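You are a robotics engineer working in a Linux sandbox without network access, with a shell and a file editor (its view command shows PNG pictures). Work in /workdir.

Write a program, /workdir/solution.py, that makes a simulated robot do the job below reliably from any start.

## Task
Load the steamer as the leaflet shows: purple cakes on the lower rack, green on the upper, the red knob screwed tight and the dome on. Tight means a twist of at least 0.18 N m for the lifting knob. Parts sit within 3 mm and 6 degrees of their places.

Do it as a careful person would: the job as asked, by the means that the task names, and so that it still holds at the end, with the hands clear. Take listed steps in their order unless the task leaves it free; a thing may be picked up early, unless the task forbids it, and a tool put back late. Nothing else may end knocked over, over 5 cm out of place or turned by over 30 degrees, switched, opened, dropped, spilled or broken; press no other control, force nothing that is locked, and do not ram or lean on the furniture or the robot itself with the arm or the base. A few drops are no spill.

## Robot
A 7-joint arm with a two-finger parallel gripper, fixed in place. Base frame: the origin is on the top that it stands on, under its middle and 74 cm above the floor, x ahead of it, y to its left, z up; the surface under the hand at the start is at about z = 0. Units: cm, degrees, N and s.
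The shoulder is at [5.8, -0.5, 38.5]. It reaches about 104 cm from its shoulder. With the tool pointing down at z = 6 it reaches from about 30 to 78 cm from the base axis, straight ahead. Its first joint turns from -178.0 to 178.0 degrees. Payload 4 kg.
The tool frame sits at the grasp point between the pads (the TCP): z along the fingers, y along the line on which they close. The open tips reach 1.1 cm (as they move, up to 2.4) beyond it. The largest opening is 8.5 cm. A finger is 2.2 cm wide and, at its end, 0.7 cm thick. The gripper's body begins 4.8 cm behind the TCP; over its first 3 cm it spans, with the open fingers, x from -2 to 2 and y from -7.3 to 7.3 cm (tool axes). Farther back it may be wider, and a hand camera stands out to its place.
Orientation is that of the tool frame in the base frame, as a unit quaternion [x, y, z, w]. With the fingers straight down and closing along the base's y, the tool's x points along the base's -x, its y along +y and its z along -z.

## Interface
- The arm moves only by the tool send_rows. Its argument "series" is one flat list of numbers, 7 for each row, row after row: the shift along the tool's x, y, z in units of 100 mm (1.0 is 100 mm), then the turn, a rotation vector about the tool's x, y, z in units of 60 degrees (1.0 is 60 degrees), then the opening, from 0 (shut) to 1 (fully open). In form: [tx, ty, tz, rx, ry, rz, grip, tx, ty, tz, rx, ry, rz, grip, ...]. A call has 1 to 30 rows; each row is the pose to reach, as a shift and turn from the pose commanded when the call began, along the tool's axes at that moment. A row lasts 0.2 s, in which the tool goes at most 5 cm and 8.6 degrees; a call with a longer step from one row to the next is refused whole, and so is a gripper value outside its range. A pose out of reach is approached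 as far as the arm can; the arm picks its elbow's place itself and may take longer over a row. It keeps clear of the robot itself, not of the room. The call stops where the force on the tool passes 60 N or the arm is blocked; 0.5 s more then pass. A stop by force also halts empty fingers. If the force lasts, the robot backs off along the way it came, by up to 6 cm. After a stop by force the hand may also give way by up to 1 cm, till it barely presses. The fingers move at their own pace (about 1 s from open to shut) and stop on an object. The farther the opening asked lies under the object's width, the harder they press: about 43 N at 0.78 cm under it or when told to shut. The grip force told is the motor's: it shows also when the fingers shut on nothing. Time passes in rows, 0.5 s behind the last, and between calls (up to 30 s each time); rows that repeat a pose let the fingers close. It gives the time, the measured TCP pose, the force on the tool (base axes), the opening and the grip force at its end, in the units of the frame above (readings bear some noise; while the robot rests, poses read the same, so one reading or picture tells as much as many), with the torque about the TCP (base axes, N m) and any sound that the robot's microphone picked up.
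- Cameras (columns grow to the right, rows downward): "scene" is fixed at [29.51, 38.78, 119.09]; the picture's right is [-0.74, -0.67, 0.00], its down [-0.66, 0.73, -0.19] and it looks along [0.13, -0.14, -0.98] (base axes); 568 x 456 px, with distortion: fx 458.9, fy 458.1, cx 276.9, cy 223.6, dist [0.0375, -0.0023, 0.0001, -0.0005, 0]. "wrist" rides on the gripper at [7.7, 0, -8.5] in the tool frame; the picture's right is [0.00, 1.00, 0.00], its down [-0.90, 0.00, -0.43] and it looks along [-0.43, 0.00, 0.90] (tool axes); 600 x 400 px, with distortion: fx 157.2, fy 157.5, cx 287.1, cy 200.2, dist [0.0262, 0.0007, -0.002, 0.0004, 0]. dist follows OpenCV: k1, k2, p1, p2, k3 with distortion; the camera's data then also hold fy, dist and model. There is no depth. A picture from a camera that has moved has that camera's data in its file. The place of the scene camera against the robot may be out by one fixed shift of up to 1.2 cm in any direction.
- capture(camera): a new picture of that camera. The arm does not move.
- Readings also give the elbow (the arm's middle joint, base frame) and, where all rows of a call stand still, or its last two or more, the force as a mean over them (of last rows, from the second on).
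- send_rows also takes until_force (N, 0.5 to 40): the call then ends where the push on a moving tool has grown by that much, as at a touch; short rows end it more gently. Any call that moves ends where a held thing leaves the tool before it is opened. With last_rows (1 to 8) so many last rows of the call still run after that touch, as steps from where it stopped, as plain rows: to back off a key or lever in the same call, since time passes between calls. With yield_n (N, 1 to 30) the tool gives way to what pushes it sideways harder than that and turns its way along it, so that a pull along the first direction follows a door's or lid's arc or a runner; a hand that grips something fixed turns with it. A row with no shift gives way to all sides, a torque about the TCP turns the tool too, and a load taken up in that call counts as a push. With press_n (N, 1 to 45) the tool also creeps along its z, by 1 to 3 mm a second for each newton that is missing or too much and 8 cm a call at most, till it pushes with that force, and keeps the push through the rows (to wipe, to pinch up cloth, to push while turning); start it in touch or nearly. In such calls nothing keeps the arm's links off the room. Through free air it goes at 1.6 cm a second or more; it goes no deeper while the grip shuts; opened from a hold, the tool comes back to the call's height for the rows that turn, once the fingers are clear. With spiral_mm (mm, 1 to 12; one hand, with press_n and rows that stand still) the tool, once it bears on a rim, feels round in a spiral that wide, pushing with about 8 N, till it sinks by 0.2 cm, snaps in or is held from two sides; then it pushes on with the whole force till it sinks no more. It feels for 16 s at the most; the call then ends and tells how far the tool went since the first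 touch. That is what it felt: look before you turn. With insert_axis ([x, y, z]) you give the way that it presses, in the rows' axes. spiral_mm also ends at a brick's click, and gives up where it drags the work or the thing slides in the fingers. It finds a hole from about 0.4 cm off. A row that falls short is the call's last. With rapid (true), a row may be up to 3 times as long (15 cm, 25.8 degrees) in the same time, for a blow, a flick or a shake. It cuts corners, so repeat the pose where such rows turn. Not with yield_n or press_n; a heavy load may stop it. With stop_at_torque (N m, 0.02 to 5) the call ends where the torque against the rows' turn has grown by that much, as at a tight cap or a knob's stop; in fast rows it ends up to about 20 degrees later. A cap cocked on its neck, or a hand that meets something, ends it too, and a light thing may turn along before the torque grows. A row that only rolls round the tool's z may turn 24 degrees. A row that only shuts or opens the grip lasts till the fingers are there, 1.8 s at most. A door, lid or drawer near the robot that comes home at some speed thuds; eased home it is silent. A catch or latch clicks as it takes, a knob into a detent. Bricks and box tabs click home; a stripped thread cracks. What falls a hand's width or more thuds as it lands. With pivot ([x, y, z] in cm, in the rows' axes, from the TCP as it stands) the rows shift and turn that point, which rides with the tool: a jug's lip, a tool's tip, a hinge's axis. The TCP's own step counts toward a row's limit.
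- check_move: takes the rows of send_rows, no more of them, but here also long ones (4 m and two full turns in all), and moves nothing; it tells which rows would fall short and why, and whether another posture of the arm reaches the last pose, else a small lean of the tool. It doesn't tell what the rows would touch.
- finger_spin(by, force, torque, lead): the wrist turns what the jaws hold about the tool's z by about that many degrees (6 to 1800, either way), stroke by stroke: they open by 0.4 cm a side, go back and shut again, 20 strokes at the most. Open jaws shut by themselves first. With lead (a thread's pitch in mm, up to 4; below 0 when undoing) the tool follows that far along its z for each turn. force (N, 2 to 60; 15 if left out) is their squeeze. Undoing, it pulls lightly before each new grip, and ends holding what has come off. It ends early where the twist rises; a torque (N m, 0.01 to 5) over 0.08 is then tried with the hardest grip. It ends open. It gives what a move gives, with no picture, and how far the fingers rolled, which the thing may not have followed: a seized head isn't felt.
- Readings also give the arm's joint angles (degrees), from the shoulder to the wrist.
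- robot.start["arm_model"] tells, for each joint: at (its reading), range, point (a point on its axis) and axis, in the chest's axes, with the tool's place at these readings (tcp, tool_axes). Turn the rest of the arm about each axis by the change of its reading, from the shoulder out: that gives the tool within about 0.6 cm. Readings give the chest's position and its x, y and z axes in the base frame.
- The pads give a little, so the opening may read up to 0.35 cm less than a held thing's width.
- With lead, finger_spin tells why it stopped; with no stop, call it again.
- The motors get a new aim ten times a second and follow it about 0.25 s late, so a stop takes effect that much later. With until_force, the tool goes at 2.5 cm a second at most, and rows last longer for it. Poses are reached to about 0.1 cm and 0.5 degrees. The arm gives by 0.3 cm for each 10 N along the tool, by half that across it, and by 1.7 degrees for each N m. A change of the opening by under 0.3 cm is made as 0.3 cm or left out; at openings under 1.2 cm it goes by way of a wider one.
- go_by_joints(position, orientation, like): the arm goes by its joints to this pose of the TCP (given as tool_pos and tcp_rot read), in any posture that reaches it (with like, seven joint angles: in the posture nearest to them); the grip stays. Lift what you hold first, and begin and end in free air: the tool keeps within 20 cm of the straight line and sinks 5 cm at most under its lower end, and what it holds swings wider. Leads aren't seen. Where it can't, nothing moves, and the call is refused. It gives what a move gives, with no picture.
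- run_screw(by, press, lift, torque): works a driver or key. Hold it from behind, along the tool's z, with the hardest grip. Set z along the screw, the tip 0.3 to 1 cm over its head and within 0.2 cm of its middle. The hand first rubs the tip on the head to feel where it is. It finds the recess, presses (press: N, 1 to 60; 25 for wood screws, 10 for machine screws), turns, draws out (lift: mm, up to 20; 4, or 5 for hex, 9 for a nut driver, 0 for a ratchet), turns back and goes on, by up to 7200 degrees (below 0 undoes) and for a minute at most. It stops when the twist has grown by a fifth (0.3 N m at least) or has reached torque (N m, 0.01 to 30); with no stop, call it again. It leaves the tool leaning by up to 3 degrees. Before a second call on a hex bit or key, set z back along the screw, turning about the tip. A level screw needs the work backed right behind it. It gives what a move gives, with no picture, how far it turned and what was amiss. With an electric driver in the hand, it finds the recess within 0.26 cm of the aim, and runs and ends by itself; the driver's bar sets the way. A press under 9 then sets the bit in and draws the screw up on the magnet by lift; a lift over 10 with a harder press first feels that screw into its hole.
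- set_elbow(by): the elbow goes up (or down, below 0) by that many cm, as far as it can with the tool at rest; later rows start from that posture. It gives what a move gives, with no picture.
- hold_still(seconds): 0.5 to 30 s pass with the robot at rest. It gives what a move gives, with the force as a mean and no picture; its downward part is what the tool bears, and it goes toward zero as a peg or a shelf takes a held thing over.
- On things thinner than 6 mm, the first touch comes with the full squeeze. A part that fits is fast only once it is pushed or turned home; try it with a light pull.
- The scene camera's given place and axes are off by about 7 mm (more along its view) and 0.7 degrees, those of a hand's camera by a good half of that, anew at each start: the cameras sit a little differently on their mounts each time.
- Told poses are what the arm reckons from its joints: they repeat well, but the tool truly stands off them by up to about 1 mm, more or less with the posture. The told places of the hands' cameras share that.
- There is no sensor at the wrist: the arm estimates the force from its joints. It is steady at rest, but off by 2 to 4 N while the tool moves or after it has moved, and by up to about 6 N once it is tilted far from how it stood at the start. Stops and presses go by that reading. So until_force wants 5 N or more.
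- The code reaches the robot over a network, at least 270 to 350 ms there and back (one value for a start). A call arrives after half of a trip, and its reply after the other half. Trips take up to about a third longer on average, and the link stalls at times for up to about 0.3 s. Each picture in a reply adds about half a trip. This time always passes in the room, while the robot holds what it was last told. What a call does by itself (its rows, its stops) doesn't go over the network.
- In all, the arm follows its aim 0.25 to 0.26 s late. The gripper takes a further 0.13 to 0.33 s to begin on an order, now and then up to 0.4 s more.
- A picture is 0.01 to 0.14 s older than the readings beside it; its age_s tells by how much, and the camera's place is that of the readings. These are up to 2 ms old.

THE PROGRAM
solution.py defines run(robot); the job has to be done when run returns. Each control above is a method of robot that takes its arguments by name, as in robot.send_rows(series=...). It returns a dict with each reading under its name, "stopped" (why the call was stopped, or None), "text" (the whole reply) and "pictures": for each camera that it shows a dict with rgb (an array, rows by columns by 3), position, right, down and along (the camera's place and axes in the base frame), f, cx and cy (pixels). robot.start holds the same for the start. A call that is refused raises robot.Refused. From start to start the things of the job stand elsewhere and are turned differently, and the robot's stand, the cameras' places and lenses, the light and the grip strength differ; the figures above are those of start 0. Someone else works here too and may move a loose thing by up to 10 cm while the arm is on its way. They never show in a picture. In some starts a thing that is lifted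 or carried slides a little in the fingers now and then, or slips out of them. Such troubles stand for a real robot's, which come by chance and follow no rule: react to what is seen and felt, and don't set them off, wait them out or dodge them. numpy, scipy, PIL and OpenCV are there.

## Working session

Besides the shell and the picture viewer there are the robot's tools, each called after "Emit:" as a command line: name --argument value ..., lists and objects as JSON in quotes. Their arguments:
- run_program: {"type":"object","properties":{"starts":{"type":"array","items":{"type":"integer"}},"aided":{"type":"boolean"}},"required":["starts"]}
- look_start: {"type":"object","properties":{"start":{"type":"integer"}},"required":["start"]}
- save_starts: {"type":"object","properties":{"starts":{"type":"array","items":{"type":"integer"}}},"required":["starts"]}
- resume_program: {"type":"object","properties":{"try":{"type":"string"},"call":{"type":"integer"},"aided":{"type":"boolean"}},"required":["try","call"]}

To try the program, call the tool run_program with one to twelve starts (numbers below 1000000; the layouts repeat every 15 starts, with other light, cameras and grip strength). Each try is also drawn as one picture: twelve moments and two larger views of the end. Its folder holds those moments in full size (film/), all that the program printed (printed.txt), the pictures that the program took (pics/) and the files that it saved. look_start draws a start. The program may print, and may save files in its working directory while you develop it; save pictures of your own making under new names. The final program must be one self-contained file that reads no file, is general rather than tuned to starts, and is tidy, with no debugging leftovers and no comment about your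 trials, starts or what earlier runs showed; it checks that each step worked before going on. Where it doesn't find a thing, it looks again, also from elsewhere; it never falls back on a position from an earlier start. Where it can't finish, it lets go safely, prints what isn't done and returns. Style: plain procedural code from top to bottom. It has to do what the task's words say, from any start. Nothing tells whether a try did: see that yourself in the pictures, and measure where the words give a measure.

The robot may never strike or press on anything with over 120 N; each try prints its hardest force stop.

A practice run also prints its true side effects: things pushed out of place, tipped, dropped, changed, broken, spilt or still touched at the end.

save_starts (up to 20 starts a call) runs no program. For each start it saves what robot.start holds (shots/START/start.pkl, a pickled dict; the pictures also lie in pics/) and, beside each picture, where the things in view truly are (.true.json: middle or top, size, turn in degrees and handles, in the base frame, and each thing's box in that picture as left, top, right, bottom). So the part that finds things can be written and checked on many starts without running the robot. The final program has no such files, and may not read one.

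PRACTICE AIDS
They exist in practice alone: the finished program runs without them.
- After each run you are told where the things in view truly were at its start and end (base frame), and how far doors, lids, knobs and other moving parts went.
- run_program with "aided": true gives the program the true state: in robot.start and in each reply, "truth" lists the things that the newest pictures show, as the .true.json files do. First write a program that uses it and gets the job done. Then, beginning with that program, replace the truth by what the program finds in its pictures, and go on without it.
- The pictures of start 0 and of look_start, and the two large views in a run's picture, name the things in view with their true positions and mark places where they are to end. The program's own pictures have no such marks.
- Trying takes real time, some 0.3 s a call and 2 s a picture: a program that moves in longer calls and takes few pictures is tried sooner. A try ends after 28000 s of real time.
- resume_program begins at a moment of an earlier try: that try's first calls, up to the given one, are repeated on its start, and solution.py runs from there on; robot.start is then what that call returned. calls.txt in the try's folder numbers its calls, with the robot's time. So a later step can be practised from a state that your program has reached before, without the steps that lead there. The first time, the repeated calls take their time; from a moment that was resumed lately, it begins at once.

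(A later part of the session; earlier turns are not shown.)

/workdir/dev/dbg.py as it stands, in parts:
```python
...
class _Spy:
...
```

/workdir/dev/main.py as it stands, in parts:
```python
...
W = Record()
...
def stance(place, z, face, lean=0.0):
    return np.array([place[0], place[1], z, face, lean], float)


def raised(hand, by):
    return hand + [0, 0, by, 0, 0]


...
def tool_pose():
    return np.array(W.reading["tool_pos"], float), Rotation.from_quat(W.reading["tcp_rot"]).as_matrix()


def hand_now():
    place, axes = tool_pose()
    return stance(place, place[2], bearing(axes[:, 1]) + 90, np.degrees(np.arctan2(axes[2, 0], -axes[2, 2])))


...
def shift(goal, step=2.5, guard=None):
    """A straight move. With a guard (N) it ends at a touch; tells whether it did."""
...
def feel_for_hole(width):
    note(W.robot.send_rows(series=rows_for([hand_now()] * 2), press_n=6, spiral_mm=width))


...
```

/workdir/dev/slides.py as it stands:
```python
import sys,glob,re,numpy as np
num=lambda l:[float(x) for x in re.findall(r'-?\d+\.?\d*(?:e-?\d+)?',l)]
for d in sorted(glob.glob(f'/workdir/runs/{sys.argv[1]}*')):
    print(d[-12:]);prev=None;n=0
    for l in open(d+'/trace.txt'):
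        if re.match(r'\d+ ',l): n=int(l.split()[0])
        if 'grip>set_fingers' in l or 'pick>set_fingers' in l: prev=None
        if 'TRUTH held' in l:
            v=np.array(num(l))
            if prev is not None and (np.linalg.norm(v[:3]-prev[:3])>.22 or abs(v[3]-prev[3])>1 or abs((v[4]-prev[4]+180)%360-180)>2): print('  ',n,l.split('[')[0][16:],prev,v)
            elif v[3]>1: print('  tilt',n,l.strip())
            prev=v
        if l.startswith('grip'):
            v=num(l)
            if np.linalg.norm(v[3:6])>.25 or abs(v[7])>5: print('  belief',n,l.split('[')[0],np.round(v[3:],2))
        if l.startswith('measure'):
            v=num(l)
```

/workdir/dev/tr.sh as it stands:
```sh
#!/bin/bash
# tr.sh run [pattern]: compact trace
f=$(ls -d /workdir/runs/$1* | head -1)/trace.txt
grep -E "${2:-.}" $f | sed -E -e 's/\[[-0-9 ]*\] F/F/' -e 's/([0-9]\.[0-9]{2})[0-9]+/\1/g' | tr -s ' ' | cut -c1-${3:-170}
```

```bash
cd /workdir; python3 dev/sum.py 019; dev/tr.sh 019_start9 '^(inspect|seated|grip|     TRUTH)|seat_cake>lower|true_rack>grip|leave>set' 190
```

```text
== 019_start10 ['26']
 dark [0.97 0.78] knob [13.08] [[-0.04, 0.02, -0.12, 0.96]] dome [3.31] [[0.08, -0.01, -0.02, 0.24, 0.43]]
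 seated n 10 max xy 0.21 yaw 1.6 minq 0.65; inspect max off 0.15 minq 0.37 yaw 3.4; measure n 23 minq 0.62; grip max 0.25 minq 0.67 spirals 3 pan 1 calib 1 setdown 6 true_rack 1
   dome0 z11.0 d0.1 | gree1 z10.7 d0.1 y6 | gree3 z10.7 d0.2 y4 | gree5 z10.7 d0.1 y2 | gree7 z10.7 d0.1 y4 | gree9 z10.7 d0.1 y4 | knob0 z13.6 d0.1 | purp0 z5.3 d0.1 y1 | purp2 z5.3 d0.1 y-0 | purp4 z5.3 d0.1 y1 | purp6 z5.3 d0.1 y3 | purp8 z5.3 d0.1 y-1 | tube0 z3.1 d0.1 | tube0 z8.5 d0.1 | rack0 z5.8 d0.1 y-0 | rack0 z11.2 d0.1 y2
== 019_start11 ['42']
 dark [0.99 0.85] knob [13.4] [[0.06, -0.22, -0.02, 0.08]] dome [] []
 seated n 10 max xy 0.13 yaw 2.9 minq 0.80; inspect max off 0.16 minq 0.54 yaw 1.9; measure n 19 minq 0.69; grip max 0.18 minq 0.72 spirals 1 pan 1 calib 1 setdown 4 true_rack 0
   TROUBLE the cake does not go into its hole
   TROUBLE the knob is not on the rod
   TROUBLE no knob is to be seen
   513 persist>set_fingers send_rows REFUSED 1.1211764705882352 is not a number from 0 to 1 {'series': [0.0, 0.0, 0.0, 0.0, 0.0, 0.0, 1.1211764705882352]
   gree1 z10.7 d0.0 y1 | gree3 z10.7 d0.0 y3 | gree5 z10.7 d0.1 y-1 | gree7 z10.7 d0.2 y-0 | gree9 z10.7 d0.1 y1 | knob0 z12.3 d2.8 t114 | purp0 z5.3 d0.1 y-0 | purp2 z5.3 d0.3 y1 | purp4 z5.3 d0.2 y-0 | purp6 z5.3 d0.1 y-2 | purp8 z5.3 d0.2 y-0 | tube0 z3.2 d0.1 | tube0 z8.5 d0.1 | rack0 z5.9 d0.1 y-1 | rack0 z11.2 d0.1 y1
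== 019_start12 ['27']
 dark [1.   0.86] knob [13.16] [[0.07, 0.03, -0.05, 0.95]] dome [3.38] [[0.15, 0.05, 0.02, 0.09, 0.58]]
 seated n 10 max xy 0.14 yaw 2.9 minq 0.69; inspect max off 0.16 minq 0.54 yaw 1.6; measure n 20 minq 0.71; grip max 0.39 minq 0.66 spirals 1 pan 1 calib 1 setdown 4 true_rack 0
   dome0 z11.0 d0.2 | gree1 z10.7 d0.2 y2 | gree3 z10.7 d0.1 y-0 | gree5 z10.7 d0.1 y1 | gree7 z10.7 d0.1 y-0 | gree9 z10.7 d0.1 y1 | knob0 z13.6 d0.1 | purp0 z5.3 d0.2 y-0 | purp2 z5.3 d0.1 y-1 | purp4 z5.3 d0.1 y1 | purp6 z5.3 d0.2 y-2 | purp8 z5.3 d0.1 y2 | tube0 z3.1 d0.1 | tube0 z8.5 d0.1 | rack0 z5.8 d0.1 y1 | rack0 z11.2 d0.1 y-0
== 019_start13 ['24']
 dark [1.   0.91] knob [13.07] [[0.06, 0.05, -0.07, 0.96]] dome [3.43] [[0.09, -0.04, 0.02, 0.12, 0.52]]
 seated n 10 max xy 0.16 yaw 1.9 minq 0.69; inspect max off 0.15 minq 0.54 yaw 1.8; measure n 20 minq 0.72; grip max 0.19 minq 0.67 spirals 2 pan 1 calib 1 setdown 4 true_rack 1
   dome0 z11.0 d0.2 | gree1 z10.7 d0.1 y-1 | gree3 z10.7 d0.1 y-0 | gree5 z10.7 d0.1 y-1 | gree7 z10.7 d0.1 y-0 | gree9 z10.7 d0.1 y-0 | knob0 z13.6 d0.1 | purp0 z5.3 d0.1 y-2 | purp2 z5.3 d0.2 y-3 | purp4 z5.3 d0.3 y1 | purp6 z5.3 d0.1 y-1 | purp8 z5.3 d0.1 y1 | tube0 z3.1 d0.1 | tube0 z8.5 d0.1 | rack0 z5.8 d0.2 y-1 | rack0 z11.2 d0.2 y1
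== 019_start14 ['26']
 dark [0.82 0.82] knob [13.12] [[0.11, 0.07, -0.03, 0.96]] dome [3.64] [[0.22, -0.01, -0.01, 0.25, 0.56]]
 seated n 10 max xy 0.22 yaw 3.1 minq 0.69; inspect max off 0.26 minq 0.59 yaw 5.4; measure n 22 minq 0.23; grip max 0.44 minq 0.64 spirals 2 pan 1 calib 1 setdown 4 true_rack 2
  F 9 470 persist>put_dome>take>pick>shift 6  t1051 [ 47.19 -30.58  20.16 -3
   dome0 z11.0 d0.2 | gree1 z10.7 d0.1 y-2 | gree3 z10.7 d0.1 y-3 | gree5 z10.7 d0.2 y-4 | gree7 z10.7 d0.1 y-1 | gree9 z10.7 d0.1 y-8 | knob0 z13.6 d0.0 | purp0 z5.3 d0.1 y-5 | purp2 z5.3 d0.2 y-4 | purp4 z5.3 d0.2 y2 | purp6 z5.3 d0.1 y-5 | purp8 z5.3 d0.1 y-1 | tube0 z3.1 d0.1 | tube0 z8.5 d0.0 | rack0 z5.8 d0.1 y-2 | rack0 z11.2 d0.1 y-2
== 019_start9 ['25']
 dark [0.7  0.66] knob [13.09] [[0.09, 0.07, -0.2, 0.95]] dome [3.28] [[0.06, -0.0, 0.08, 0.52, 0.54]]
 seated n 10 max xy 0.18 yaw 2.0 minq 0.49; inspect max off 0.18 minq 0.41 yaw 6.4; measure n 21 minq 0.62; grip max 0.39 minq 0.57 spirals 3 pan 1 calib 1 setdown 5 true_rack 2
  F 8 114 persist>load_rack>turn_rack>shift 1  t249 [ 55.9    3.59   8.61 -1
   dome0 z11.0 d0.1 | gree1 z10.7 d0.0 y-2 | gree3 z10.7 d0.2 y-5 | gree5 z10.7 d0.3 y-6 | gree7 z10.7 d0.3 y-3 | gree9 z10.7 d0.1 y-6 | knob0 z13.6 d0.1 | purp0 z5.3 d0.0 y-4 | purp2 z5.3 d0.2 y-2 | purp4 z5.3 d0.3 y-3 | purp6 z5.3 d0.3 y-2 | purp8 z5.3 d0.1 y-8 | tube0 z3.1 d0.1 | tube0 z8.5 d0.1 | rack0 z5.8 d0.2 y-1 | rack0 z11.2 d0.2 y-2
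 TRUTH held spacer tube [0.12 0.01 2.68] tilt 0 yaw -17
inspect pan [55.81 3.58 0. ] [-0.03 0.07 0. ] 0.0 -0.0 0.85
 TRUTH held spacer tube [ 0.08 -0.01 2.67] tilt 0 yaw -18
grip spacer [0.04 0. 4.2 ] [0.03 0.05 0.06] 0.03 0.0 0.75
79 persist>load_spacer>leave>set_fingers 1 t162 [55.76 3.57 8.77 3.9 0. ] F [0.8, -0.5, 0.5] 3.2 0.0 
inspect pan [55.81 3.59 0. ] [-0.03 0.07 0. ] 8.53e-07 -0.0 0.84
 TRUTH held steaming rack [-0.19 -0.1 2.26] tilt 0 yaw -150
grip rack [-0.36 0. 3.37] [-0.06 0.09 -0.01] 0.20 -0.41 0.96
 TRUTH held steaming rack [ 0.17 -0.03 2.3 ] tilt 0 yaw 169
grip rack [0.03 0. 3.38] [0.04 0.07 0.08] 0.50 -0.14 0.86
 TRUTH held steaming rack [0.15 0.01 2.24] tilt 0 yaw 169
inspect pan [55.84 3.67 0. ] [0. 0.16 0. ] 0.0 -0.0 0.79
 TRUTH held steaming rack [ 0.06 -0.05 2.28] tilt 0 yaw 169
grip rack [0.07 0.07 3.46] [-0.04 -0.06 -0.08] 0.20 -0.02 0.74
 TRUTH held steaming rack [ 0.1 -0.05 2.21] tilt 0 yaw 169
grip rack [0.03 0.01 3.38] [0.01 0.04 0.04] 0.33 -0.41 0.67
 TRUTH held steaming rack [ 0.1 -0.04 2.21] tilt 0 yaw 169
grip rack [0.03 0.05 3.42] [-0. 0.03 -0.01] 0.38 0.36 0.65
116 persist>load_rack>leave>set_fingers 1 t252 [ 55.88 3.6 8.61 -15.51 -0.11] F [0.5, -0.3, -0.2] 3.2 0.1 
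inspect rack [55.89 3.68 4.7 ] [0.05 0.17 0. ] 8.53e-07 -0.40 0.48
 TRUTH held purple cake cup [0.02 0.08 1.54] tilt 1 yaw 140
inspect rack [55.93 3.56 4.7 ] [0.09 0.05 0. ] 8.53e-07 -0.48 0.41
 TRUTH held purple cake cup [ 0.04 -0.1 1.73] tilt 0 yaw 140
grip purple cake [ 0.01 -0. 3.54] [-0. 0.01 0.11] 0.21 0.46 0.74
135 persist>load_cake>seat_cake>lower_to>shift 7 {'until_force': 6} t285 [60.75 6.11 7.44 84.16 0.32] F [2.2, 0.4, 0.9] 4.69 16.4 
136 persist>load_cake>seat_cake>leave>set_fingers 1 t286 [60.75 6.11 7.42 84.16 0.32] F [1.9, 0.2, 1.1] 5.64 0.1 
inspect rack [55.77 3.53 4.7 ] [-0.07 0.01 0. ] 1.20e-06 0.29 0.44
seated [-0.06 0.02 -0.15] -0.67 0.68
 TRUTH held purple cake cup [-0.17 -0.02 1.5 ] tilt 1 yaw -132
inspect rack [55.83 3.63 4.7 ] [-0.01 0.12 0. ] 1.47e-06 0.96 0.44
 TRUTH held purple cake cup [-0.15 0. 1.53] tilt 1 yaw -132
grip purple cake [-0.09 0. 3.47] [-0.21 0.06 0.15] 0.36 -0.20 0.92
155 persist>load_cake>seat_cake>lower_to>shift 7 {'until_force': 6} t318 [50.54 4.26 7.43 -2.98 1.15] F [1.5, 1.2, 0.7] 4.69 17.4 
156 persist>load_cake>seat_cake>leave>set_fingers 1 t319 [50.55 4.26 7.42 -2.98 1.15] F [1.5, 1.2, 1.1] 5.64 0.0 
inspect rack [55.87 3.59 4.7 ] [0.03 0.08 0. ] 1.70e-06 1.43 0.48
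seated [ 0.09 0.05 -0.1 ] -0.59 0.77
 TRUTH held purple cake cup [-0.03 -0.03 1.59] tilt 0 yaw 51
inspect rack [55.84 3.59 4.7 ] [0. 0.08 0. ] 2.09e-06 1.88 0.41
 TRUTH held purple cake cup [-0.04 -0.03 1.55] tilt 0 yaw 51
grip purple cake [0.03 0. 3.54] [-0.26 0.02 0.23] 0.47 -0.53 0.76
175 persist>load_cake>seat_cake>lower_to>shift 7 {'until_force': 6} t351 [60.23 -0.21 7.48 -5.5 0.12] F [0.9, -0.3, -0.5] 4.62 18.1 
176 persist>load_cake>seat_cake>leave>set_fingers 1 t352 [60.23 -0.22 7.49 -5.5 0.12] F [1.1, -0.4, -0.3] 5.61 0.1 
inspect rack [55.97 3.57 4.7 ] [0.13 0.06 0. ] 2.09e-06 3.66 0.41
seated [ 0.17 0.05 -0.13] 1.95 0.88
 TRUTH held purple cake cup [0.02 0.01 1.55] tilt 0 yaw 6
inspect rack [55.88 3.53 4.7 ] [0.04 0.02 0. ] 2.25e-06 3.64 0.50
 TRUTH held purple cake cup [ 0.08 -0.04 1.44] tilt 0 yaw 6
grip purple cake [-0.02 0. 3.45] [-0.11 0.11 0.09] 0.43 -0.34 0.72
196 persist>load_cake>seat_cake>lower_to>shift 7 {'until_force': 6} t385 [54.69 9.13 7.33 39.99 0.18] F [2.4, -1.3, -0.6] 4.62 18.1 
197 persist>load_cake>seat_cake>leave>set_fingers 1 t387 [54.68 9.13 7.34 39.99 0.66] F [1.2, -0.7, -0.2] 5.61 0.1 
inspect rack [55.86 3.58 4.7 ] [0.02 0.07 0. ] 2.25e-06 3.84 0.53
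seated [-0.01 0.15 -0.14] 0.17 0.63
 TRUTH held purple cake cup [-0.12 -0.03 1.58] tilt 0 yaw -68
inspect rack [55.99 3.6 4.7 ] [0.15 0.08 0. ] 2.56e-06 3.85 0.59
 TRUTH held purple cake cup [-0.11 -0.03 1.57] tilt 0 yaw -68
grip purple cake [-0.03 -0. 3.51] [-0.3 0.06 0.24] 0.87 -0.41 0.84
217 persist>load_cake>seat_cake>lower_to>shift 6 {'until_force': 6} t422 [ 53.99 -1.9 7.56 -66.43 0.67] F [2.1, 0.5, 0.4] 4.69 17.8 
218 persist>load_cake>seat_cake>leave>set_fingers 1 t424 [ 53.99 -1.9 7.57 -66.43 1.01] F [2.0, 0.8, 0.4] 5.64 0.0 
inspect rack [55.98 3.53 4.7 ] [0.14 0.01 0. ] 2.56e-06 6.43 0.61
seated [ 0.1 -0.03 -0.15] -1.03 0.78
224 persist>true_rack>grip>shift 3 t434 [ 55.81 3.55 11.73 -10.67 -0.03] F [1.6, 1.2, 0.3] 3.23 0.1 
225 persist>true_rack>grip>shift 7 {'until_force': 10} t437 [ 55.84 3.5 8.71 -10.67 0.14] F [0.4, -0.1, -0.4] 3.23 0.1 
226 persist>true_rack>grip>set_fingers 1 t439 [ 55.84 3.5 8.74 -11.25 0.14] F [0.3, 0.1, -0.2] 2.35 30.4 
 TRUTH held steaming rack [ 0.15 -0.04 2.84] tilt 0 yaw 170
grip rack [-0.01 -0. 4.04] [ 0.12 0.06 -0.07] 0.78 0.16 0.63
 TRUTH held steaming rack [ 0.13 -0.02 2.84] tilt 0 yaw 170
grip rack [0.11 0.06 3.97] [-0.02 0.03 -0. ] 0.87 -0.08 0.64
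inspect rack [55.94 3.58 4.7 ] [0.1 0.07 0. ] 1.20e-06 -0.07 0.52
 TRUTH held spacer tube [-0.46 0.03 2.55] tilt 1 yaw 43
grip spacer [-0.85 -0. 4.06] [-0.02 0.11 0.02] 0.46 0.0 0.82
 TRUTH held spacer tube [-0.03 -0.07 2.61] tilt 0 yaw -57
inspect rack [55.94 3.58 4.7 ] [0.1 0.06 0. ] 1.20e-06 -0.05 0.58
 TRUTH held spacer tube [ 0.03 -0.1 2.63] tilt 0 yaw -57
grip spacer [-0.04 0. 4.21] [0.02 0.1 0.06] 0.39 0.0 0.64
266 persist>load_spacer>leave>set_fingers 1 t516 [55.88 3.54 11.21 3.67 0.01] F [1.8, 0.5, 1.2] 3.16 0.0 
inspect rack [55.93 3.59 4.7 ] [0.09 0.07 0. ] 1.47e-06 -0.01 0.52
 TRUTH held steaming rack [ 0.14 -0.08 2.26] tilt 1 yaw -159
grip rack [0.1 0. 3.38] [-0.01 0.07 0.03] 0.70 3.05 0.89
 TRUTH held steaming rack [0.15 0. 2.21] tilt 0 yaw -159
inspect rack [55.96 3.65 4.7 ] [0.12 0.14 0. ] 1.90e-06 -0.18 0.58
 TRUTH held steaming rack [ 0.09 -0.12 2.16] tilt 1 yaw -159
grip rack [0.08 0.07 3.41] [-0.03 -0.02 -0.12] 0.60 0.13 0.86
 TRUTH held steaming rack [ 0.17 -0.04 2.13] tilt 1 yaw -158
grip rack [0.05 0.05 3.29] [0.03 0.04 0.06] 0.55 0.10 0.82
288 persist>load_rack>leave>set_fingers 1 t559 [ 55.81 3.61 13.42 -12.74 0.49] F [1.5, 0.2, 1.0] 3.2 0.1 
inspect rack [55.92 3.63 10.1 ] [0.08 0.12 0. ] 8.53e-07 -35.99 0.73
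 TRUTH held green cake cup [0.02 0.06 1.47] tilt 0 yaw 115
grip green cake [-0.62 0. 3.31] [-0.13 0.05 0.2 ] 0.71 -1.60 0.68
 TRUTH held green cake cup [-0.05 -0.01 1.59] tilt 0 yaw 14
inspect rack [55.86 3.57 10.1 ] [0.02 0.06 0. ] 8.53e-07 35.88 0.76
 TRUTH held green cake cup [-0.11 -0.03 1.53] tilt 0 yaw 14
grip green cake [-0.02 -0. 3.49] [0.01 0.06 0.03] 0.41 0.41 0.67
325 persist>load_cake>seat_cake>lower_to>shift 7 {'until_force': 6} t626 [58.27 8.6 12.68 31.58 0.08] F [1.3, 0.1, 0.5] 4.62 17.7 
326 persist>load_cake>seat_cake>leave>set_fingers 1 t628 [58.28 8.59 12.7 31.58 0.08] F [1.3, 0.0, 0.6] 5.61 0.1 
inspect rack [55.84 3.59 10.1 ] [-0. 0.07 0. ] 1.20e-06 -34.45 0.67
seated [-0.02 0.11 -0.09] -1.38 0.49
 TRUTH held green cake cup [0.19 0.01 1.36] tilt 0 yaw 62
grip green cake [-0.65 0. 3.03] [ 0.1 0.02 -0.04] 0.91 -1.27 0.96
 TRUTH held green cake cup [0.17 0.02 1.44] tilt 1 yaw 22
inspect rack [55.8 3.58 10.1 ] [-0.04 0.06 0. ] 1.70e-06 -34.98 0.69
 TRUTH held green cake cup [ 0.07 -0.04 1.51] tilt 0 yaw 21
grip green cake [0.11 0. 3.37] [-0.03 0.11 0.11] 0.62 0.23 0.78
362 persist>load_cake>seat_cake>lower_to>shift 6 {'until_force': 6} t692 [50.75 0.85 12.71 24.6 0. ] F [2.1, -0.3, 0.1] 4.69 17.5 
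363 persist>load_cake>seat_cake>leave>set_fingers 1 t693 [50.76 0.85 12.75 24.6 0.51] F [2.0, -0.5, 0.7] 5.64 0.0 
inspect rack [55.84 3.58 10.1 ] [0. 0.07 0. ] 1.70e-06 -34.96 0.70
seated [-0.05 0.04 -0.03] 1.38 0.84
 TRUTH held green cake cup [ 0.12 -0.02 1.33] tilt 1 yaw -159
grip green cake [-0.22 -0. 3.25] [-0.12 0.05 0.06] 1.07 0.61 0.87
 TRUTH held green cake cup [0.07 0.04 1.54] tilt 0 yaw -169
inspect rack [55.82 3.59 10.1 ] [-0.01 0.08 0. ] 1.90e-06 -35.00 0.71
 TRUTH held green cake cup [ 0.01 -0.03 1.59] tilt 0 yaw -170
grip green cake [0.02 0. 3.44] [0.02 0.04 0.08] 0.62 -1.41 0.64
396 persist>load_cake>seat_cake>lower_to>shift 7 {'until_force': 6} t751 [61.3 2.84 12.69 35.17 0.54] F [1.7, -0.3, 1.0] 4.59 17.8 
397 persist>load_cake>seat_cake>leave>set_fingers 1 t752 [61.3 2.84 12.69 35.17 0.54] F [1.6, 0.0, 1.0] 5.61 0.0 
inspect rack [55.83 3.58 10.1 ] [-0.01 0.07 0. ] 1.90e-06 -34.68 0.69
seated [-0.03 0.16 -0.12] 0.56 0.61
 TRUTH held green cake cup [0.05 0.04 1.51] tilt 0 yaw -36
inspect rack [55.83 3.52 10.1 ] [-0.01 0.01 0. ] 2.09e-06 -34.82 0.65
 TRUTH held green cake cup [-0.01 0.02 1.54] tilt 0 yaw -35
grip green cake [0.02 0. 3.46] [0. 0.07 0.01] 0.06 1.02 0.75
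418 persist>load_cake>seat_cake>lower_to>shift 6 {'until_force': 6} t792 [51.59 7.3 12.69 79.29 -0.5 ] F [1.9, 0.5, 0.4] 4.59 17.7 
419 persist>load_cake>seat_cake>leave>set_fingers 1 t794 [51.6 7.31 12.71 79.29 -0.5 ] F [1.9, 0.5, 0.8] 5.61 0.1 
inspect rack [55.82 3.55 10.1 ] [-0.02 0.03 0. ] 2.09e-06 -32.65 0.58
seated [-0.14 0.01 0.02] -0.22 0.57
 TRUTH held green cake cup [ 0.18 -0.03 1.54] tilt 0 yaw -45
inspect rack [55.81 3.55 10.1 ] [-0.03 0.04 0. ] 2.25e-06 -32.51 0.62
 TRUTH held green cake cup [0.2 0.02 1.54] tilt 0 yaw -44
grip green cake [0.04 0. 3.46] [0.03 0.06 0.08] 0.35 0.30 0.77
439 persist>load_cake>seat_cake>lower_to>shift 6 {'until_force': 6} t831 [57.01 -2.02 12.73 88.87 0.41] F [2.7, -0.2, 0.3] 4.69 17.2 
440 persist>load_cake>seat_cake>leave>set_fingers 1 t832 [57.04 -2.02 12.78 88.86 0.41] F [2.8, -0.1, 0.7] 5.64 0.1 
inspect rack [55.82 3.56 10.1 ] [-0.02 0.05 0. ] 2.25e-06 -32.41 0.58
seated [-0.03 0.04 -0.04] -0.29 0.79
446 persist>true_rack>grip>shift 1 t842 [55.86 3.57 16.53 22.15 -0.25] F [2.0, -0.5, 1.1] 3.23 0.0 
447 persist>true_rack>grip>shift 7 {'until_force': 10} t845 [55.85 3.46 13.51 22.6 0.04] F [0.9, -0.5, 1.3] 3.23 0.1 
448 persist>true_rack>grip>set_fingers 1 t847 [55.84 3.48 13.53 22.6 0.16] F [1.1, -0.7, 1.5] 2.35 30.3 
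 TRUTH held steaming rack [0.15 0.03 2.23] tilt 0 yaw 169
grip rack [ 0. -0. 3.43] [ 0.07 0.06 -0.12] 0.60 0.70 0.61
 TRUTH held steaming rack [ 0.15 -0.07 2.24] tilt 1 yaw 169
grip rack [0.08 0.06 3.31] [-0.01 -0.03 0.01] 1.03 -0.09 0.57
inspect rack [55.9 3.63 10.1 ] [0.06 0.12 0. ] 0.0 34.92 0.64
 TRUTH held lifting knob [-0.12 0.01 2.43] tilt 0 yaw -79
inspect rack [55.96 3.6 10.1 ] [0.12 0.09 0. ] 0.0 35.03 0.65
 TRUTH held lifting knob [-0.15 -0.07 2.43] tilt 0 yaw -79
grip knob [-0.03 -0. 3.68] [-0.07 0.05 0.04] 0.30 0.0 0.66
inspect rack [55.96 3.61 10.1 ] [0.12 0.1 0. ] 8.53e-07 34.91 0.66
 TRUTH held glass dome [-0.02 -0.04 7.69] tilt 0 yaw -15
grip dome [-0.16 0. 15.26] [0.09 0.11 0.12] 0.09 -0.00 0.67
497 persist>put_dome>seat_dome>leave>set_fingers 1 t1144 [55.91 3.6 18.67 4.24 0.23] F [2.4, -0.3, 0.1] 5.75 0.1 
```

```bash
cd /workdir; dev/tr.sh 019_start11 'screw_knob|knob' 250 | tail -32; dev/tr.sh 019_start12 'screw_knob>(lower|feel|spin)|knob' 330 | tail -14; ls -la --time-style=full-iso runs | tail -12
```

```text
433 persist>screw_knob>take>pick>travel>sweep 4 t794 [47.84 29.84 8.62 35.17 -0.18] F [1.0, 0.6, 1.0] 5.04 0.0 
434 persist>screw_knob>take>pick>look capture
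measure knob [47.84 29.94 0. ] [47.82 29.96 0. ] 0.8
435 persist>screw_knob>take>pick>grip>shift 1 t796 [47.84 30.04 6.58 35.75 -0.07] F [-1.2, 0.4, 0.2] 5.04 0.1 
436 persist>screw_knob>take>pick>grip>shift 6 {'until_force': 10} t798 [47.77 29.92 3.59 35.75 0.15] F [-0.4, 0.1, -0.5] 5.04 0.0 
437 persist>screw_knob>take>pick>grip>set_fingers 1 t800 [47.77 29.91 3.62 35.75 0.15] F [-0.4, 0.2, -0.3] 3.2 17.9 
438 persist>screw_knob>take>pick>shift 6 t802 [47.8 29.89 8.65 35.75 -0.18] F [0.7, 1.2, 0.0] 3.2 17.9 
439 persist>screw_knob>over_rod>inspect>travel>sweep 6 t804 [47.76 29.91 18.82 35.75 -0.18] F [2.4, 0.9, 0.1] 3.2 18.2 
440 persist>screw_knob>over_rod>inspect>travel>sweep 27 t810 [ 45.57 3.31 18.72 -64.58 0.23] F [1.8, 1.7, -0.1] 3.2 18.0 
441 persist>screw_knob>over_rod>inspect>travel>sweep set_elbow {'by': 2.55} t812 [ 45.54 3.33 18.78 -64.52 0.23] F [2.5, 0.8, 0.6] 3.2 18.3 
442 persist>screw_knob>over_rod>inspect>look capture
 TRUTH held lifting knob [-0.09 0.02 2.38] tilt 1 yaw -90
443 persist>screw_knob>over_rod>travel>sweep 5 t815 [ 48.75 -3.43 18.77 -64.52 0.23] F [2.0, 1.1, -0.8] 3.2 17.9 
444 persist>screw_knob>over_rod>trust_grip>check_grip>look capture
 TRUTH held lifting knob [-0.06 0.04 2.37] tilt 0 yaw -90
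grip knob [ 0.06 -0. 3.62] [-0.07 -0.06 -0.02] 0.57 0.0 0.71
445 persist>screw_knob>over_rod>shift 3 t817 [ 48.71 -3.34 17.72 -64.52 0.09] F [2.6, 1.1, 0.2] 3.2 18.3 
446 persist>screw_knob>lower_to>shift 16 {'until_force': 6} t820 [ 48.79 -3.36 17. -64.52 -0.19] F [2.8, 1.0, 1.0] 3.2 17.8 ['stopped in row 12: the force on the tool changed by as much as was asked; the commanded pose now lies on the r']
knob at [48.83 -3.31 13.4 ]
447 persist>screw_knob><genexpr>>spin_knob finger_spin {'by': 720, 'force': 15, 'torque': 0.33, 'lead': 1.25} t843 [ 48.81 -3.26 16.68 -34.69 0.07] F [0.6, -0.8, -0.2] 0.0 22.8 ['fingers rolled: 150.0', 'strokes: 2', 'stopped: the grip shut on nothin
448 persist>screw_knob><genexpr>>spin_knob finger_spin {'by': 720, 'force': 15, 'torque': 0.33, 'lead': 1.25} t845 [ 48.81 -3.26 16.68 -34.69 0.07] F [0.6, -0.8, -0.3] 0.0 22.5 ['fingers rolled: 0.0', 'strokes: 0', 'stopped: the jaws are shut, and ho
449 persist>screw_knob><genexpr>>spin_knob finger_spin {'by': 720, 'force': 15, 'torque': 0.33, 'lead': 1.25} t848 [ 48.81 -3.27 16.68 -34.69 0.07] F [0.7, -0.7, -0.3] 0.0 22.7 ['fingers rolled: 0.0', 'strokes: 0', 'stopped: the jaws are shut, and ho
450 persist>screw_knob><genexpr>>spin_knob finger_spin {'by': 720, 'force': 15, 'torque': 0.33, 'lead': 1.25} t850 [ 48.81 -3.27 16.68 -34.69 0.07] F [0.6, -0.8, -0.4] 0.0 22.5 ['fingers rolled: 0.0', 'strokes: 0', 'stopped: the jaws are shut, and ho
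451 persist>screw_knob><genexpr>>spin_knob finger_spin {'by': 720, 'force': 15, 'torque': 0.33, 'lead': 1.25} t852 [ 48.81 -3.27 16.68 -34.69 0.07] F [0.7, -0.8, -0.4] 0.0 23.4 ['fingers rolled: 0.0', 'strokes: 0', 'stopped: the jaws are shut, and ho
452 persist>screw_knob>set_fingers 1 t854 [ 48.81 -3.27 16.68 -34.69 0.07] F [0.7, -0.7, -0.4] 4.97 0.0 
453 persist>screw_knob>shift 5 t856 [ 48.8 -3.34 20.7 -34.69 0.07] F [2.0, -0.3, -0.1] 4.97 0.0 
454 persist>screw_knob>inspect>travel>sweep 6 t858 [ 45.56 3.41 20.72 -64.68 -0.03] F [1.4, -0.6, -0.8] 4.97 0.1 
455 persist>screw_knob>inspect>travel>sweep 2 t859 [ 45.59 3.32 17.59 -64.68 0.03] F [0.3, 1.5, -0.3] 4.97 0.1 
456 persist>screw_knob>inspect>look capture
knob seated [ 0.06 -0.22 -0.02] 0.08
TROUBLE the knob is not on the rod
TROUBLE no knob is to be seen
449 persist>screw_knob>over_rod>shift 3 t834 [ 48.69 -3.41 17.75 -64.52 0.16] F [-1.7, 0.6, 0.0] 3.16 25.0 
450 persist>screw_knob>lower_to>shift 16 {'until_force': 6} t837 [ 48.77 -3.49 16.78 -64.52 0.06] F [-1.0, 0.3, 2.6] 3.16 24.9 ['stopped in row 14: the force on the tool changed by as much as was asked; the commanded pose now lies on the r']
knob at [48.74 -3.51 13.16]
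451 persist>screw_knob><genexpr>>spin_knob finger_spin {'by': 720, 'force': 15, 'torque': 0.33, 'lead': 1.25} t901 [ 48.77 -3.51 16.61 -65. 0.41] F [-2.5, 1.1, 1.0] 4.72 0.2 ['fingers rolled: 720.0', 'strokes: 6']
452 persist>screw_knob><genexpr>>spin_knob finger_spin {'by': 720, 'force': 15, 'torque': 0.33, 'lead': 1.25} t964 [ 48.75 -3.48 16.52 -64.52 0.55] F [-2.1, 1.9, 0.4] 4.72 0.1 ['fingers rolled: 720.0', 'strokes: 6']
453 persist>screw_knob><genexpr>>spin_knob finger_spin {'by': 720, 'force': 15, 'torque': 0.33, 'lead': 1.25} t1028 [ 48.72 -3.42 16.44 -64.17 0.58] F [-2.6, 0.5, -0.4] 4.72 0.1 ['fingers rolled: 720.0', 'strokes: 6']
454 persist>screw_knob><genexpr>>spin_knob finger_spin {'by': 720, 'force': 15, 'torque': 0.33, 'lead': 1.25} t1042 [ 48.75 -3.4 16.46 -87. 0.34] F [-2.1, 1.4, 1.8] 4.72 0.1 ['fingers rolled: 11.0', 'strokes: 2', 'stopped: the twist at the wrist rose to the torque asked for']
455 persist>screw_knob>spin_knob finger_spin {'by': 720, 'force': 15, 'torque': 0.33, 'lead': 1.25} t1055 [ 48.75 -3.39 16.46 -87.24 0.42] F [-2.4, 0.5, 1.4] 4.72 0.1 ['fingers rolled: 1.0', 'strokes: 2', 'stopped: the twist at the wrist rose to the torque asked for']
456 persist>screw_knob>set_fingers 1 t1056 [ 48.75 -3.39 16.46 -87.24 0.42] F [-2.1, 0.7, 1.4] 5.0 0.0 
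457 persist>screw_knob>shift 5 t1058 [ 48.76 -3.39 20.49 -87.24 0.57] F [-3.2, 1.0, -1.7] 5.0 0.1 
458 persist>screw_knob>inspect>travel>sweep 5 t1060 [ 45.53 3.33 20.47 -64.52 -0.1 ] F [-0.7, 0.7, -0.2] 5.0 0.1 
459 persist>screw_knob>inspect>travel>sweep 2 t1061 [ 45.46 3.24 17.6 -65.25 -0.19] F [-2.4, 1.8, 1.5] 5.0 0.1 
460 persist>screw_knob>inspect>look capture
knob seated [ 0.07 0.03 -0.05] 0.95
drwxr-xr-x  4 agent agent 4096 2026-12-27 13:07:34.619436233 +0000 017_start7
drwxr-xr-x  4 agent agent 4096 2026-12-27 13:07:34.543436230 +0000 017_start8
drwxr-xr-x  4 agent agent 4096 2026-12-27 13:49:37.487528442 +0000 018_start5
drwxr-xr-x  4 agent agent 4096 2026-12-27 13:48:50.075526709 +0000 018_start6
drwxr-xr-x  4 agent agent 4096 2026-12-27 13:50:56.319531323 +0000 018_start7
drwxr-xr-x  4 agent agent 4096 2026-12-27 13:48:10.087525248 +0000 018_start8
drwxr-xr-x  4 agent agent 4096 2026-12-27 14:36:00.963630176 +0000 019_start10
drwxr-xr-x  4 agent agent 4096 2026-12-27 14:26:01.995608284 +0000 019_start11
drwxr-xr-x  4 agent agent 4096 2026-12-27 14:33:23.959624437 +0000 019_start12
drwxr-xr-x  4 agent agent 4096 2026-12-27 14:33:26.811624542 +0000 019_start13
drwxr-xr-x  4 agent agent 4096 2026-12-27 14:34:48.223627517 +0000 019_start14
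drwxr-xr-x  4 agent agent 4096 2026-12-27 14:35:27.411628950 +0000 019_start9
```

```bash
cd /workdir; dev/tr.sh 019_start11 'lower_to|feel_for|TROUBLE' 230; for r in 9 10 13 14; do dev/tr.sh 019_start$r 'feel_for' 330; done
```

```text
84 persist>load_spacer>slide_on_rod>lower_to>shift 15 {'until_force': 6} t166 [48.96 -3.48 15.51 -4.81 -0.34] F [1.1, 0.3, -1.4] 2.03 16.9 
85 persist>load_spacer>slide_on_rod>lower_to>shift 12 {'until_force': 6} t169 [48.9 -3.47 8.71 -4.81 -0.34] F [-0.9, -0.8, 1.0] 2.03 16.7 
105 persist>load_rack>slide_on_rod>lower_to>shift 15 {'until_force': 6} t206 [48.78 -3.53 15.85 6.65 -0.13] F [-0.5, 1.8, -0.4] 2.37 22.1 ['stopped in row 11: the force on the tool changed by as much as was asked; the commanded po
106 persist>load_rack>slide_on_rod>feel_for_hole 2 {'press_n': 6, 'spiral_mm': 2} t215 [48.79 -3.51 8.59 6.65 0.1 ] F [0.1, 0.1, 0.5] 2.37 22.2 ['the tool went since the first touch: [0.02, 0.03, -7.27]', 'stopped in row 2: it san
130 persist>load_cake>seat_cake>lower_to>shift 7 {'until_force': 6} t252 [ 47.96 2.08 7.28 -56.21 1.59] F [0.7, 0.6, 0.0] 4.6 18.2 
163 persist>load_cake>seat_cake>lower_to>shift 6 {'until_force': 6} t309 [ 46.19 -8.53 7.39 -69.38 0.47] F [2.3, -0.5, 0.2] 4.68 18.2 
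183 persist>load_cake>seat_cake>lower_to>shift 6 {'until_force': 6} t345 [53.83 -1.09 7.35 34.8 0.04] F [0.1, 2.2, -0.2] 4.6 17.7 
205 persist>load_cake>seat_cake>lower_to>shift 7 {'until_force': 6} t385 [43.36 -2.41 9.07 61.49 1.4 ] F [1.7, 0.6, -1.7] 4.63 18.2 ['stopped in row 2: the force on the tool changed by as much as was asked; the commanded pose now 
TROUBLE the cake does not go into its hole
230 persist>load_cake>seat_cake>lower_to>shift 7 {'until_force': 6} t432 [ 43.42 -2.53 7.33 -19.45 0.9 ] F [0.2, 0.1, -0.4] 4.68 18.0 
263 persist>load_cake>seat_cake>lower_to>shift 7 {'until_force': 6} t491 [52.71 -7.53 7.29 8.83 0.92] F [0.0, 0.5, 0.4] 4.63 18.5 
282 persist>load_spacer>slide_on_rod>lower_to>shift 15 {'until_force': 6} t525 [48.75 -3.49 15.42 -4.7 -0.22] F [1.2, 0.1, 0.1] 2.16 16.5 
283 persist>load_spacer>slide_on_rod>lower_to>shift 7 {'until_force': 6} t527 [48.78 -3.55 11.19 -4.7 -0.22] F [1.5, 1.1, -0.2] 2.16 16.8 
304 persist>load_rack>slide_on_rod>lower_to>shift 15 {'until_force': 6} t565 [ 48.72 -3.54 14.45 -12.52 0. ] F [1.6, -0.3, -1.2] 2.21 16.3 
305 persist>load_rack>slide_on_rod>lower_to>shift 2 {'until_force': 6} t566 [ 48.75 -3.5 13.52 -12.52 0.11] F [2.5, -0.3, -2.0] 2.21 16.6 
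326 persist>load_cake>seat_cake>lower_to>shift 7 {'until_force': 6} t600 [ 51.3 1.54 12.63 -46.01 0. ] F [0.4, 0.6, -0.2] 4.68 17.9 
346 persist>load_cake>seat_cake>lower_to>shift 7 {'until_force': 6} t636 [ 43.84 -5.95 12.69 267.73 0.4 ] F [1.1, 0.7, -1.0] 4.68 17.3 
366 persist>load_cake>seat_cake>lower_to>shift 7 {'until_force': 6} t672 [ 54.28 -4.19 12.58 -67.16 0.89] F [0.7, 0.8, -0.3] 4.68 17.6 
386 persist>load_cake>seat_cake>lower_to>shift 7 {'until_force': 6} t709 [44.83 0.38 12.59 29.54 -0.44] F [1.3, 0.7, -0.2] 4.63 17.7 
426 persist>load_cake>seat_cake>lower_to>shift 7 {'until_force': 6} t782 [49.76 -8.96 12.59 40.35 1.35] F [-0.2, 0.9, 0.6] 4.68 16.1 
446 persist>screw_knob>lower_to>shift 16 {'until_force': 6} t820 [ 48.79 -3.36 17. -64.52 -0.19] F [2.8, 1.0, 1.0] 3.2 17.8 ['stopped in row 12: the force on the tool changed by as much as was asked; the commanded pose now lies on
TROUBLE the knob is not on the rod
TROUBLE no knob is to be seen
112 persist>load_rack>slide_on_rod>feel_for_hole 2 {'press_n': 6, 'spiral_mm': 2} t247 [ 55.89 3.59 8.61 -16.55 0.02] F [-3.4, -3.0, 1.7] 2.35 30.6 ['the tool went since the first touch: [0.02, 0.02, 0.0]']
265 persist>load_spacer>slide_on_rod>feel_for_hole 2 {'press_n': 6, 'spiral_mm': 2} t514 [55.87 3.53 11.21 3.67 0.01] F [1.6, 0.6, 1.3] 2.11 17.6 ['the tool went since the first touch: [0.06, -0.06, -5.39]', 'stopped in row 2: it sank and bears again, or is held from two sides; the commanded pose is now the measured o']
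286 persist>load_rack>slide_on_rod>feel_for_hole 2 {'press_n': 6, 'spiral_mm': 2} t557 [ 55.81 3.61 13.43 -12.74 0.49] F [1.1, 0.0, 1.4] 2.24 18.5 ['the tool went since the first touch: [-0.03, 0.0, -2.3]', 'stopped in row 2: it sank and bears again, or is held from two sides; the commanded pose is now the measured o']
84 persist>load_spacer>slide_on_rod>feel_for_hole 2 {'press_n': 6, 'spiral_mm': 2} t170 [ 41.95 -37.02 8.6 -45.8 0.09] F [-0.8, -1.2, -0.4] 2.12 21.0 ['the tool went since the first touch: [0.04, 0.05, -7.99]']
278 persist>load_spacer>slide_on_rod>feel_for_hole 2 {'press_n': 6, 'spiral_mm': 2} t516 [ 41.92 -37.04 11.14 -45.54 -0.01] F [0.4, 1.8, 0.3] 2.2 21.1 ['the tool went since the first touch: [-0.01, 0.06, -5.38]', 'stopped in row 2: it sank and bears again, or is held from two sides; the commanded pose is now the measured o']
299 persist>load_rack>slide_on_rod>feel_for_hole 2 {'press_n': 6, 'spiral_mm': 2} t570 [ 41.86 -37.06 13.36 -46.92 0.27] F [3.4, 2.1, 1.9] 2.2 19.0 ['the tool went since the first touch: [-0.04, 0.01, -0.09]']
78 persist>load_spacer>slide_on_rod>feel_for_hole 2 {'press_n': 6, 'spiral_mm': 2} t160 [52.18 0. 8.64 0. -0.23] F [2.3, 0.2, 0.6] 2.19 15.7 
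248 persist>load_spacer>slide_on_rod>feel_for_hole 2 {'press_n': 6, 'spiral_mm': 2} t466 [52.13 -0.03 11.21 -0.34 0.92] F [0.2, 0.3, -0.5] 2.19 15.2 ['the tool went since the first touch: [-0.1, -0.09, -0.02]', 'stopped in row 2: it sank and bears again, or is held from two sides; the commanded pose is now the measured o']
82 persist>load_spacer>slide_on_rod>feel_for_hole 2 {'press_n': 6, 'spiral_mm': 2} t171 [52.27 -0. 8.61 0. 0.69] F [0.1, -0.5, -0.7] 2.21 17.8 ['the tool went since the first touch: [0.01, -0.09, -7.97]']
289 persist>load_rack>slide_on_rod>feel_for_hole 2 {'press_n': 6, 'spiral_mm': 2} t539 [ 52.28 0.11 13.41 -22.84 0.81] F [0.5, -4.2, 2.4] 2.21 27.8 ['the tool went since the first touch: [-0.04, 0.02, -0.02]']
```

```bash
cd /workdir; python3 dev/slides.py 018; python3 dev/slides.py 019; python3 dev/slides.py 016;  head -c 1500 runs/019_start11/calls.txt; grep -n "^44[0-9]" runs/019_start11/calls.txt | cut -c1-150
```

```text
s/018_start5
s/018_start6
s/018_start7
s/018_start8
   109 steamer pan  [-6.00e-02 -7.00e-02  2.24e+00  0.00e+00 -9.90e+01] [ -0.09  -0.08   1.9    0.   -25.  ]
  belief 163 grip purple cake  [-0.32  0.1   0.08  1.43  0.1   0.93]
/019_start10
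  belief 101 grip rack  [ 0.01 -0.02  0.    0.7  -6.34  0.99]
  belief 165 grip purple cake  [-0.22 -0.02  0.12  0.74  1.51  0.81]
   300 steaming rack  [ 1.40e-01 -8.00e-02  2.21e+00  0.00e+00 -1.69e+02] [ 1.10e-01 -7.00e-02  2.16e+00  0.00e+00 -1.57e+02]
  belief 300 grip rack  [ 1.000e-02  2.000e-02 -7.000e-02  1.000e-01  1.228e+01  8.400e-01]
/019_start11
/019_start12
   105 steaming rack  [ 3.60e-01  1.00e-02  2.22e+00  0.00e+00 -1.42e+02] [ 3.00e-01 -5.00e-02  2.32e+00  0.00e+00 -1.46e+02]
  belief 147 grip purple cake  [-0.24  0.02 -0.29  0.6  -0.    0.66]
  belief 331 grip green cake  [-0.01  0.04 -0.39  0.22  0.31  0.81]
   353 green cake cup  [-1.00e-02  5.00e-02  1.63e+00  1.00e+00  1.13e+02] [ 3.00e-02 -6.00e-02  1.64e+00  1.00e+00  1.18e+02]
  belief 353 grip green cake  [ 0.01 -0.   -0.1   0.48  6.28  0.88]
/019_start13
/019_start14
  belief 200 grip purple cake  [-0.12  0.1  -0.22  1.22 -3.53  0.85]
   290 steaming rack  [  0.08  -0.08   2.18   0.   -76.  ] [-1.00e-02  0.00e+00  2.21e+00  1.00e+00 -6.70e+01]
  belief 290 grip rack  [ 0.01  0.02 -0.03  0.52  9.28  0.81]
  belief 417 grip green cake  [-0.06  0.06 -0.43  0.75 -1.31  0.71]
  belief 429 grip rack  [ 0.04  0.12 -0.05  0.12  5.74  0.69]
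s/019_start9
   133 purple cake cup  [2.00e-02 8.00e-02 1.54e+00 1.00e+00 1.40e+02] [ 4.00e-02 -1.00e-01  1.73e+00  0.00e+00  1.40e+02]
  belief 153 grip purple cake  [-0.21  0.06  0.15  0.36 -0.2   0.92]
  belief 173 grip purple cake  [-0.26  0.02  0.23  0.48 -0.53  0.77]
  belief 215 grip purple cake  [-0.3   0.06  0.24  0.88 -0.41  0.85]
s/016_start1
  belief 73 grip spacer  [-0.14 -0.02  0.29  0.21  0.    0.86]
  belief 91 grip spacer  [-0.23 -0.02  0.27  0.34  0.    0.73]
  belief 379 grip green cake  [-0.08  0.04 -0.35  0.    0.    0.69]
  belief 397 grip green cake  [ 0.18  0.   -0.19  0.42  0.    0.9 ]
   415 green cake cup  [ 1.20e-01  1.00e-02  1.49e+00  0.00e+00 -9.00e+01] [ 1.0e-02  3.0e-02  1.5e+00  0.0e+00 -9.8e+01]
  belief 454 grip knob  [-0.16  0.02  0.24  0.32  0.    0.78]
  belief 481 grip dome  [-0.31  0.    0.48  0.4   0.    0.89]
s/016_start2
  belief 83 grip spacer  [-0.18 -0.03  0.32  0.18  0.    0.8 ]
  belief 271 grip spacer  [-0.17 -0.03  0.24  0.2   0.    0.69]
   296 steaming rack  [ 3.00e-02  1.00e-02  2.25e+00  0.00e+00 -1.63e+02] [ 5.00e-02 -7.00e-02  2.25e+00  0.00e+00 -1.58e+02]
  belief 296 grip rack  [-0.06  0.02  0.02  0.55  5.74  0.86]
  belief 315 grip green cake  [ 0.19  0.   -0.27  0.27  0.    0.88]
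  belief 511 grip dome  [-0.29 -0.04  0.49  0.22  0.    0.9 ]
s/016_start3
  belief 70 grip spacer  [-0.15  0.03  0.27  0.68  0.    0.78]
  belief 250 grip spacer  [ 0.72 -0.02 -0.56  0.05  0.    0.71]
   269 steaming rack  [ 1.50e-01 -1.30e-01  2.27e+00  0.00e+00 -1.71e+02] [ 1.50e-01 -7.00e-02  2.27e+00  0.00e+00 -1.68e+02]
  belief 357 grip green cake  [ 0.27  0.05 -0.34  0.35  0.    0.95]
  belief 486 grip dome  [-0.29  0.01  0.62  0.22  0.    0.91]
s/016_start4
  belief 108 grip spacer  [-0.18 -0.    0.21  0.11  0.    0.78]
  belief 314 grip spacer  [-0.18 -0.02  0.21  0.04  0.    0.82]
  belief 496 grip knob  [ 0.14 -0.02 -0.33  0.25  0.    0.58]
  belief 521 grip dome  [ 0.59  0.08 -0.68  0.65  0.    0.48]
1 1.0 s send_rows
2 4.0 s send_rows
3 6.3 s set_elbow
4 9.4 s send_rows
5 9.7 s capture
6 11.9 s send_rows
7 12.2 s capture
8 14.5 s send_rows
9 14.8 s capture
10 17.1 s send_rows
11 17.4 s capture
12 19.6 s send_rows
13 21.8 s set_elbow
14 22.1 s capture
15 24.3 s send_rows
16 24.6 s capture
17 27.0 s send_rows
18 27.3 s capture
19 32.3 s send_rows
20 32.6 s capture
21 35.6 s send_rows
22 35.9 s capture
23 39.0 s send_rows
24 39.3 s capture
25 42.3 s send_rows
26 42.6 s capture
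27 45.8 s send_rows
28 46.1 s capture
29 55.1 s send_rows
30 58.7 s send_rows
31 60.8 s send_rows
32 61.1 s capture
33 63.7 s send_rows
34 65.1 s send_rows
35 65.4 s capture
36 67.5 s send_rows
37 70.3 s send_rows
38 70.6 s capture
39 72.8 s send_rows
40 74.4 s send_rows
41 74.8 s capture
42 76.3 s send_rows
43 78.8 s send_rows
44 80.8 s set_elbow
45 81.1 s capture
46 83.7 s send_rows
47 85.1 s send_rows
48 85.5 s capture
49 87.0 s send_rows
50 89.5 s send_rows
51 91.0 s set_elbow
52 91.3 s capture
53 99.8 s send_rows
54 104.3 s send_rows
55 108.5 s send_rows
56 110.2 s set_elbow
57 114.4 s send_rows
58 116.0 s set_elbow
59 116.3 s capture
60 120.4 s send_rows
61 120.7 s capture
62 125.2 s send_rows
63 127.0 s set_elbow
64 127.3 s capture
65 131.3 s send_rows
66 133.5 s set_elbow
67 133.8 s capture
68 135.7 s send_rows
69 138.3 s send_rows
70 140.9 s send_rows
71 142.5 s send_rows
72 142.9 s capture
73 144.1 s send_rows
74 146.4 s send_rows
75 148.6 s send_rows
76 150.6 s send_rows
77 152.6 s send_row440:440 809.9 s send_rows
441:441 812.0 s set_elbow
442:442 812.4 s capture
443:443 814.6 s send_rows
444:444 815.0 s capture
445:445 816.6 s send_rows
446:446 820.0 s send_rows
447:447 842.9 s finger_spin
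448:448 845.3 s finger_spin
449:449 847.6 s finger_spin
```

```bash
cd /workdir; cat > dev/exp_knob.py <<'F'


def run(robot):
    spy = _Spy(robot)
    W.robot, W.reading, W.opening, W.held = spy, robot.start, 2.7, None
    W.mount = np.zeros(6)
    def t(r): print(hand_now(), W.reading['contact_force'], [l[:150] for l in W.reading['text'].split('\n') if l.startswith(('stopped', 'the tool went'))], r, round(W.reading['clock'], 1))
    h0 = hand_now(); t('start')
    for dx, dy, always in ((0, 0, 1), (-0.1, -0.1, 1), (0.15, 0, 1), (-0.3, -0.3, 1), (0.2, 0.2, 1), (0, -0.45, 1), (0.4, -0.1, 1)):
        h = h0 + [dx, dy, 0, 0, 0]
        shift(h, 0.3); t('above %s %s' % (dx, dy))
        shift(raised(hand_now(), -1.5), 0.1, guard=6); t('lowered')
        feel_for_hole(3); t('felt')
        feel_for_hole(3); t('felt again')
        shift(stance(hand_now(), h0[2], *h0[3:]), 0.3)
        r = spy.r.capture(camera='wrist'); p, R = tool_pose()
        T = r['truth']['things'] if isinstance(r['truth'], dict) else r['truth']
        for x in T:
            if 'knob' in x['name'] or 'pan' in x['name']: print('    ', x['name'], x['centre'], (np.array(x['centre']) - p) @ R, x['tilt'])
F
cat dev/main.py dev/dbg.py dev/exp_knob.py > solution.py
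```

```text
(no output)
```

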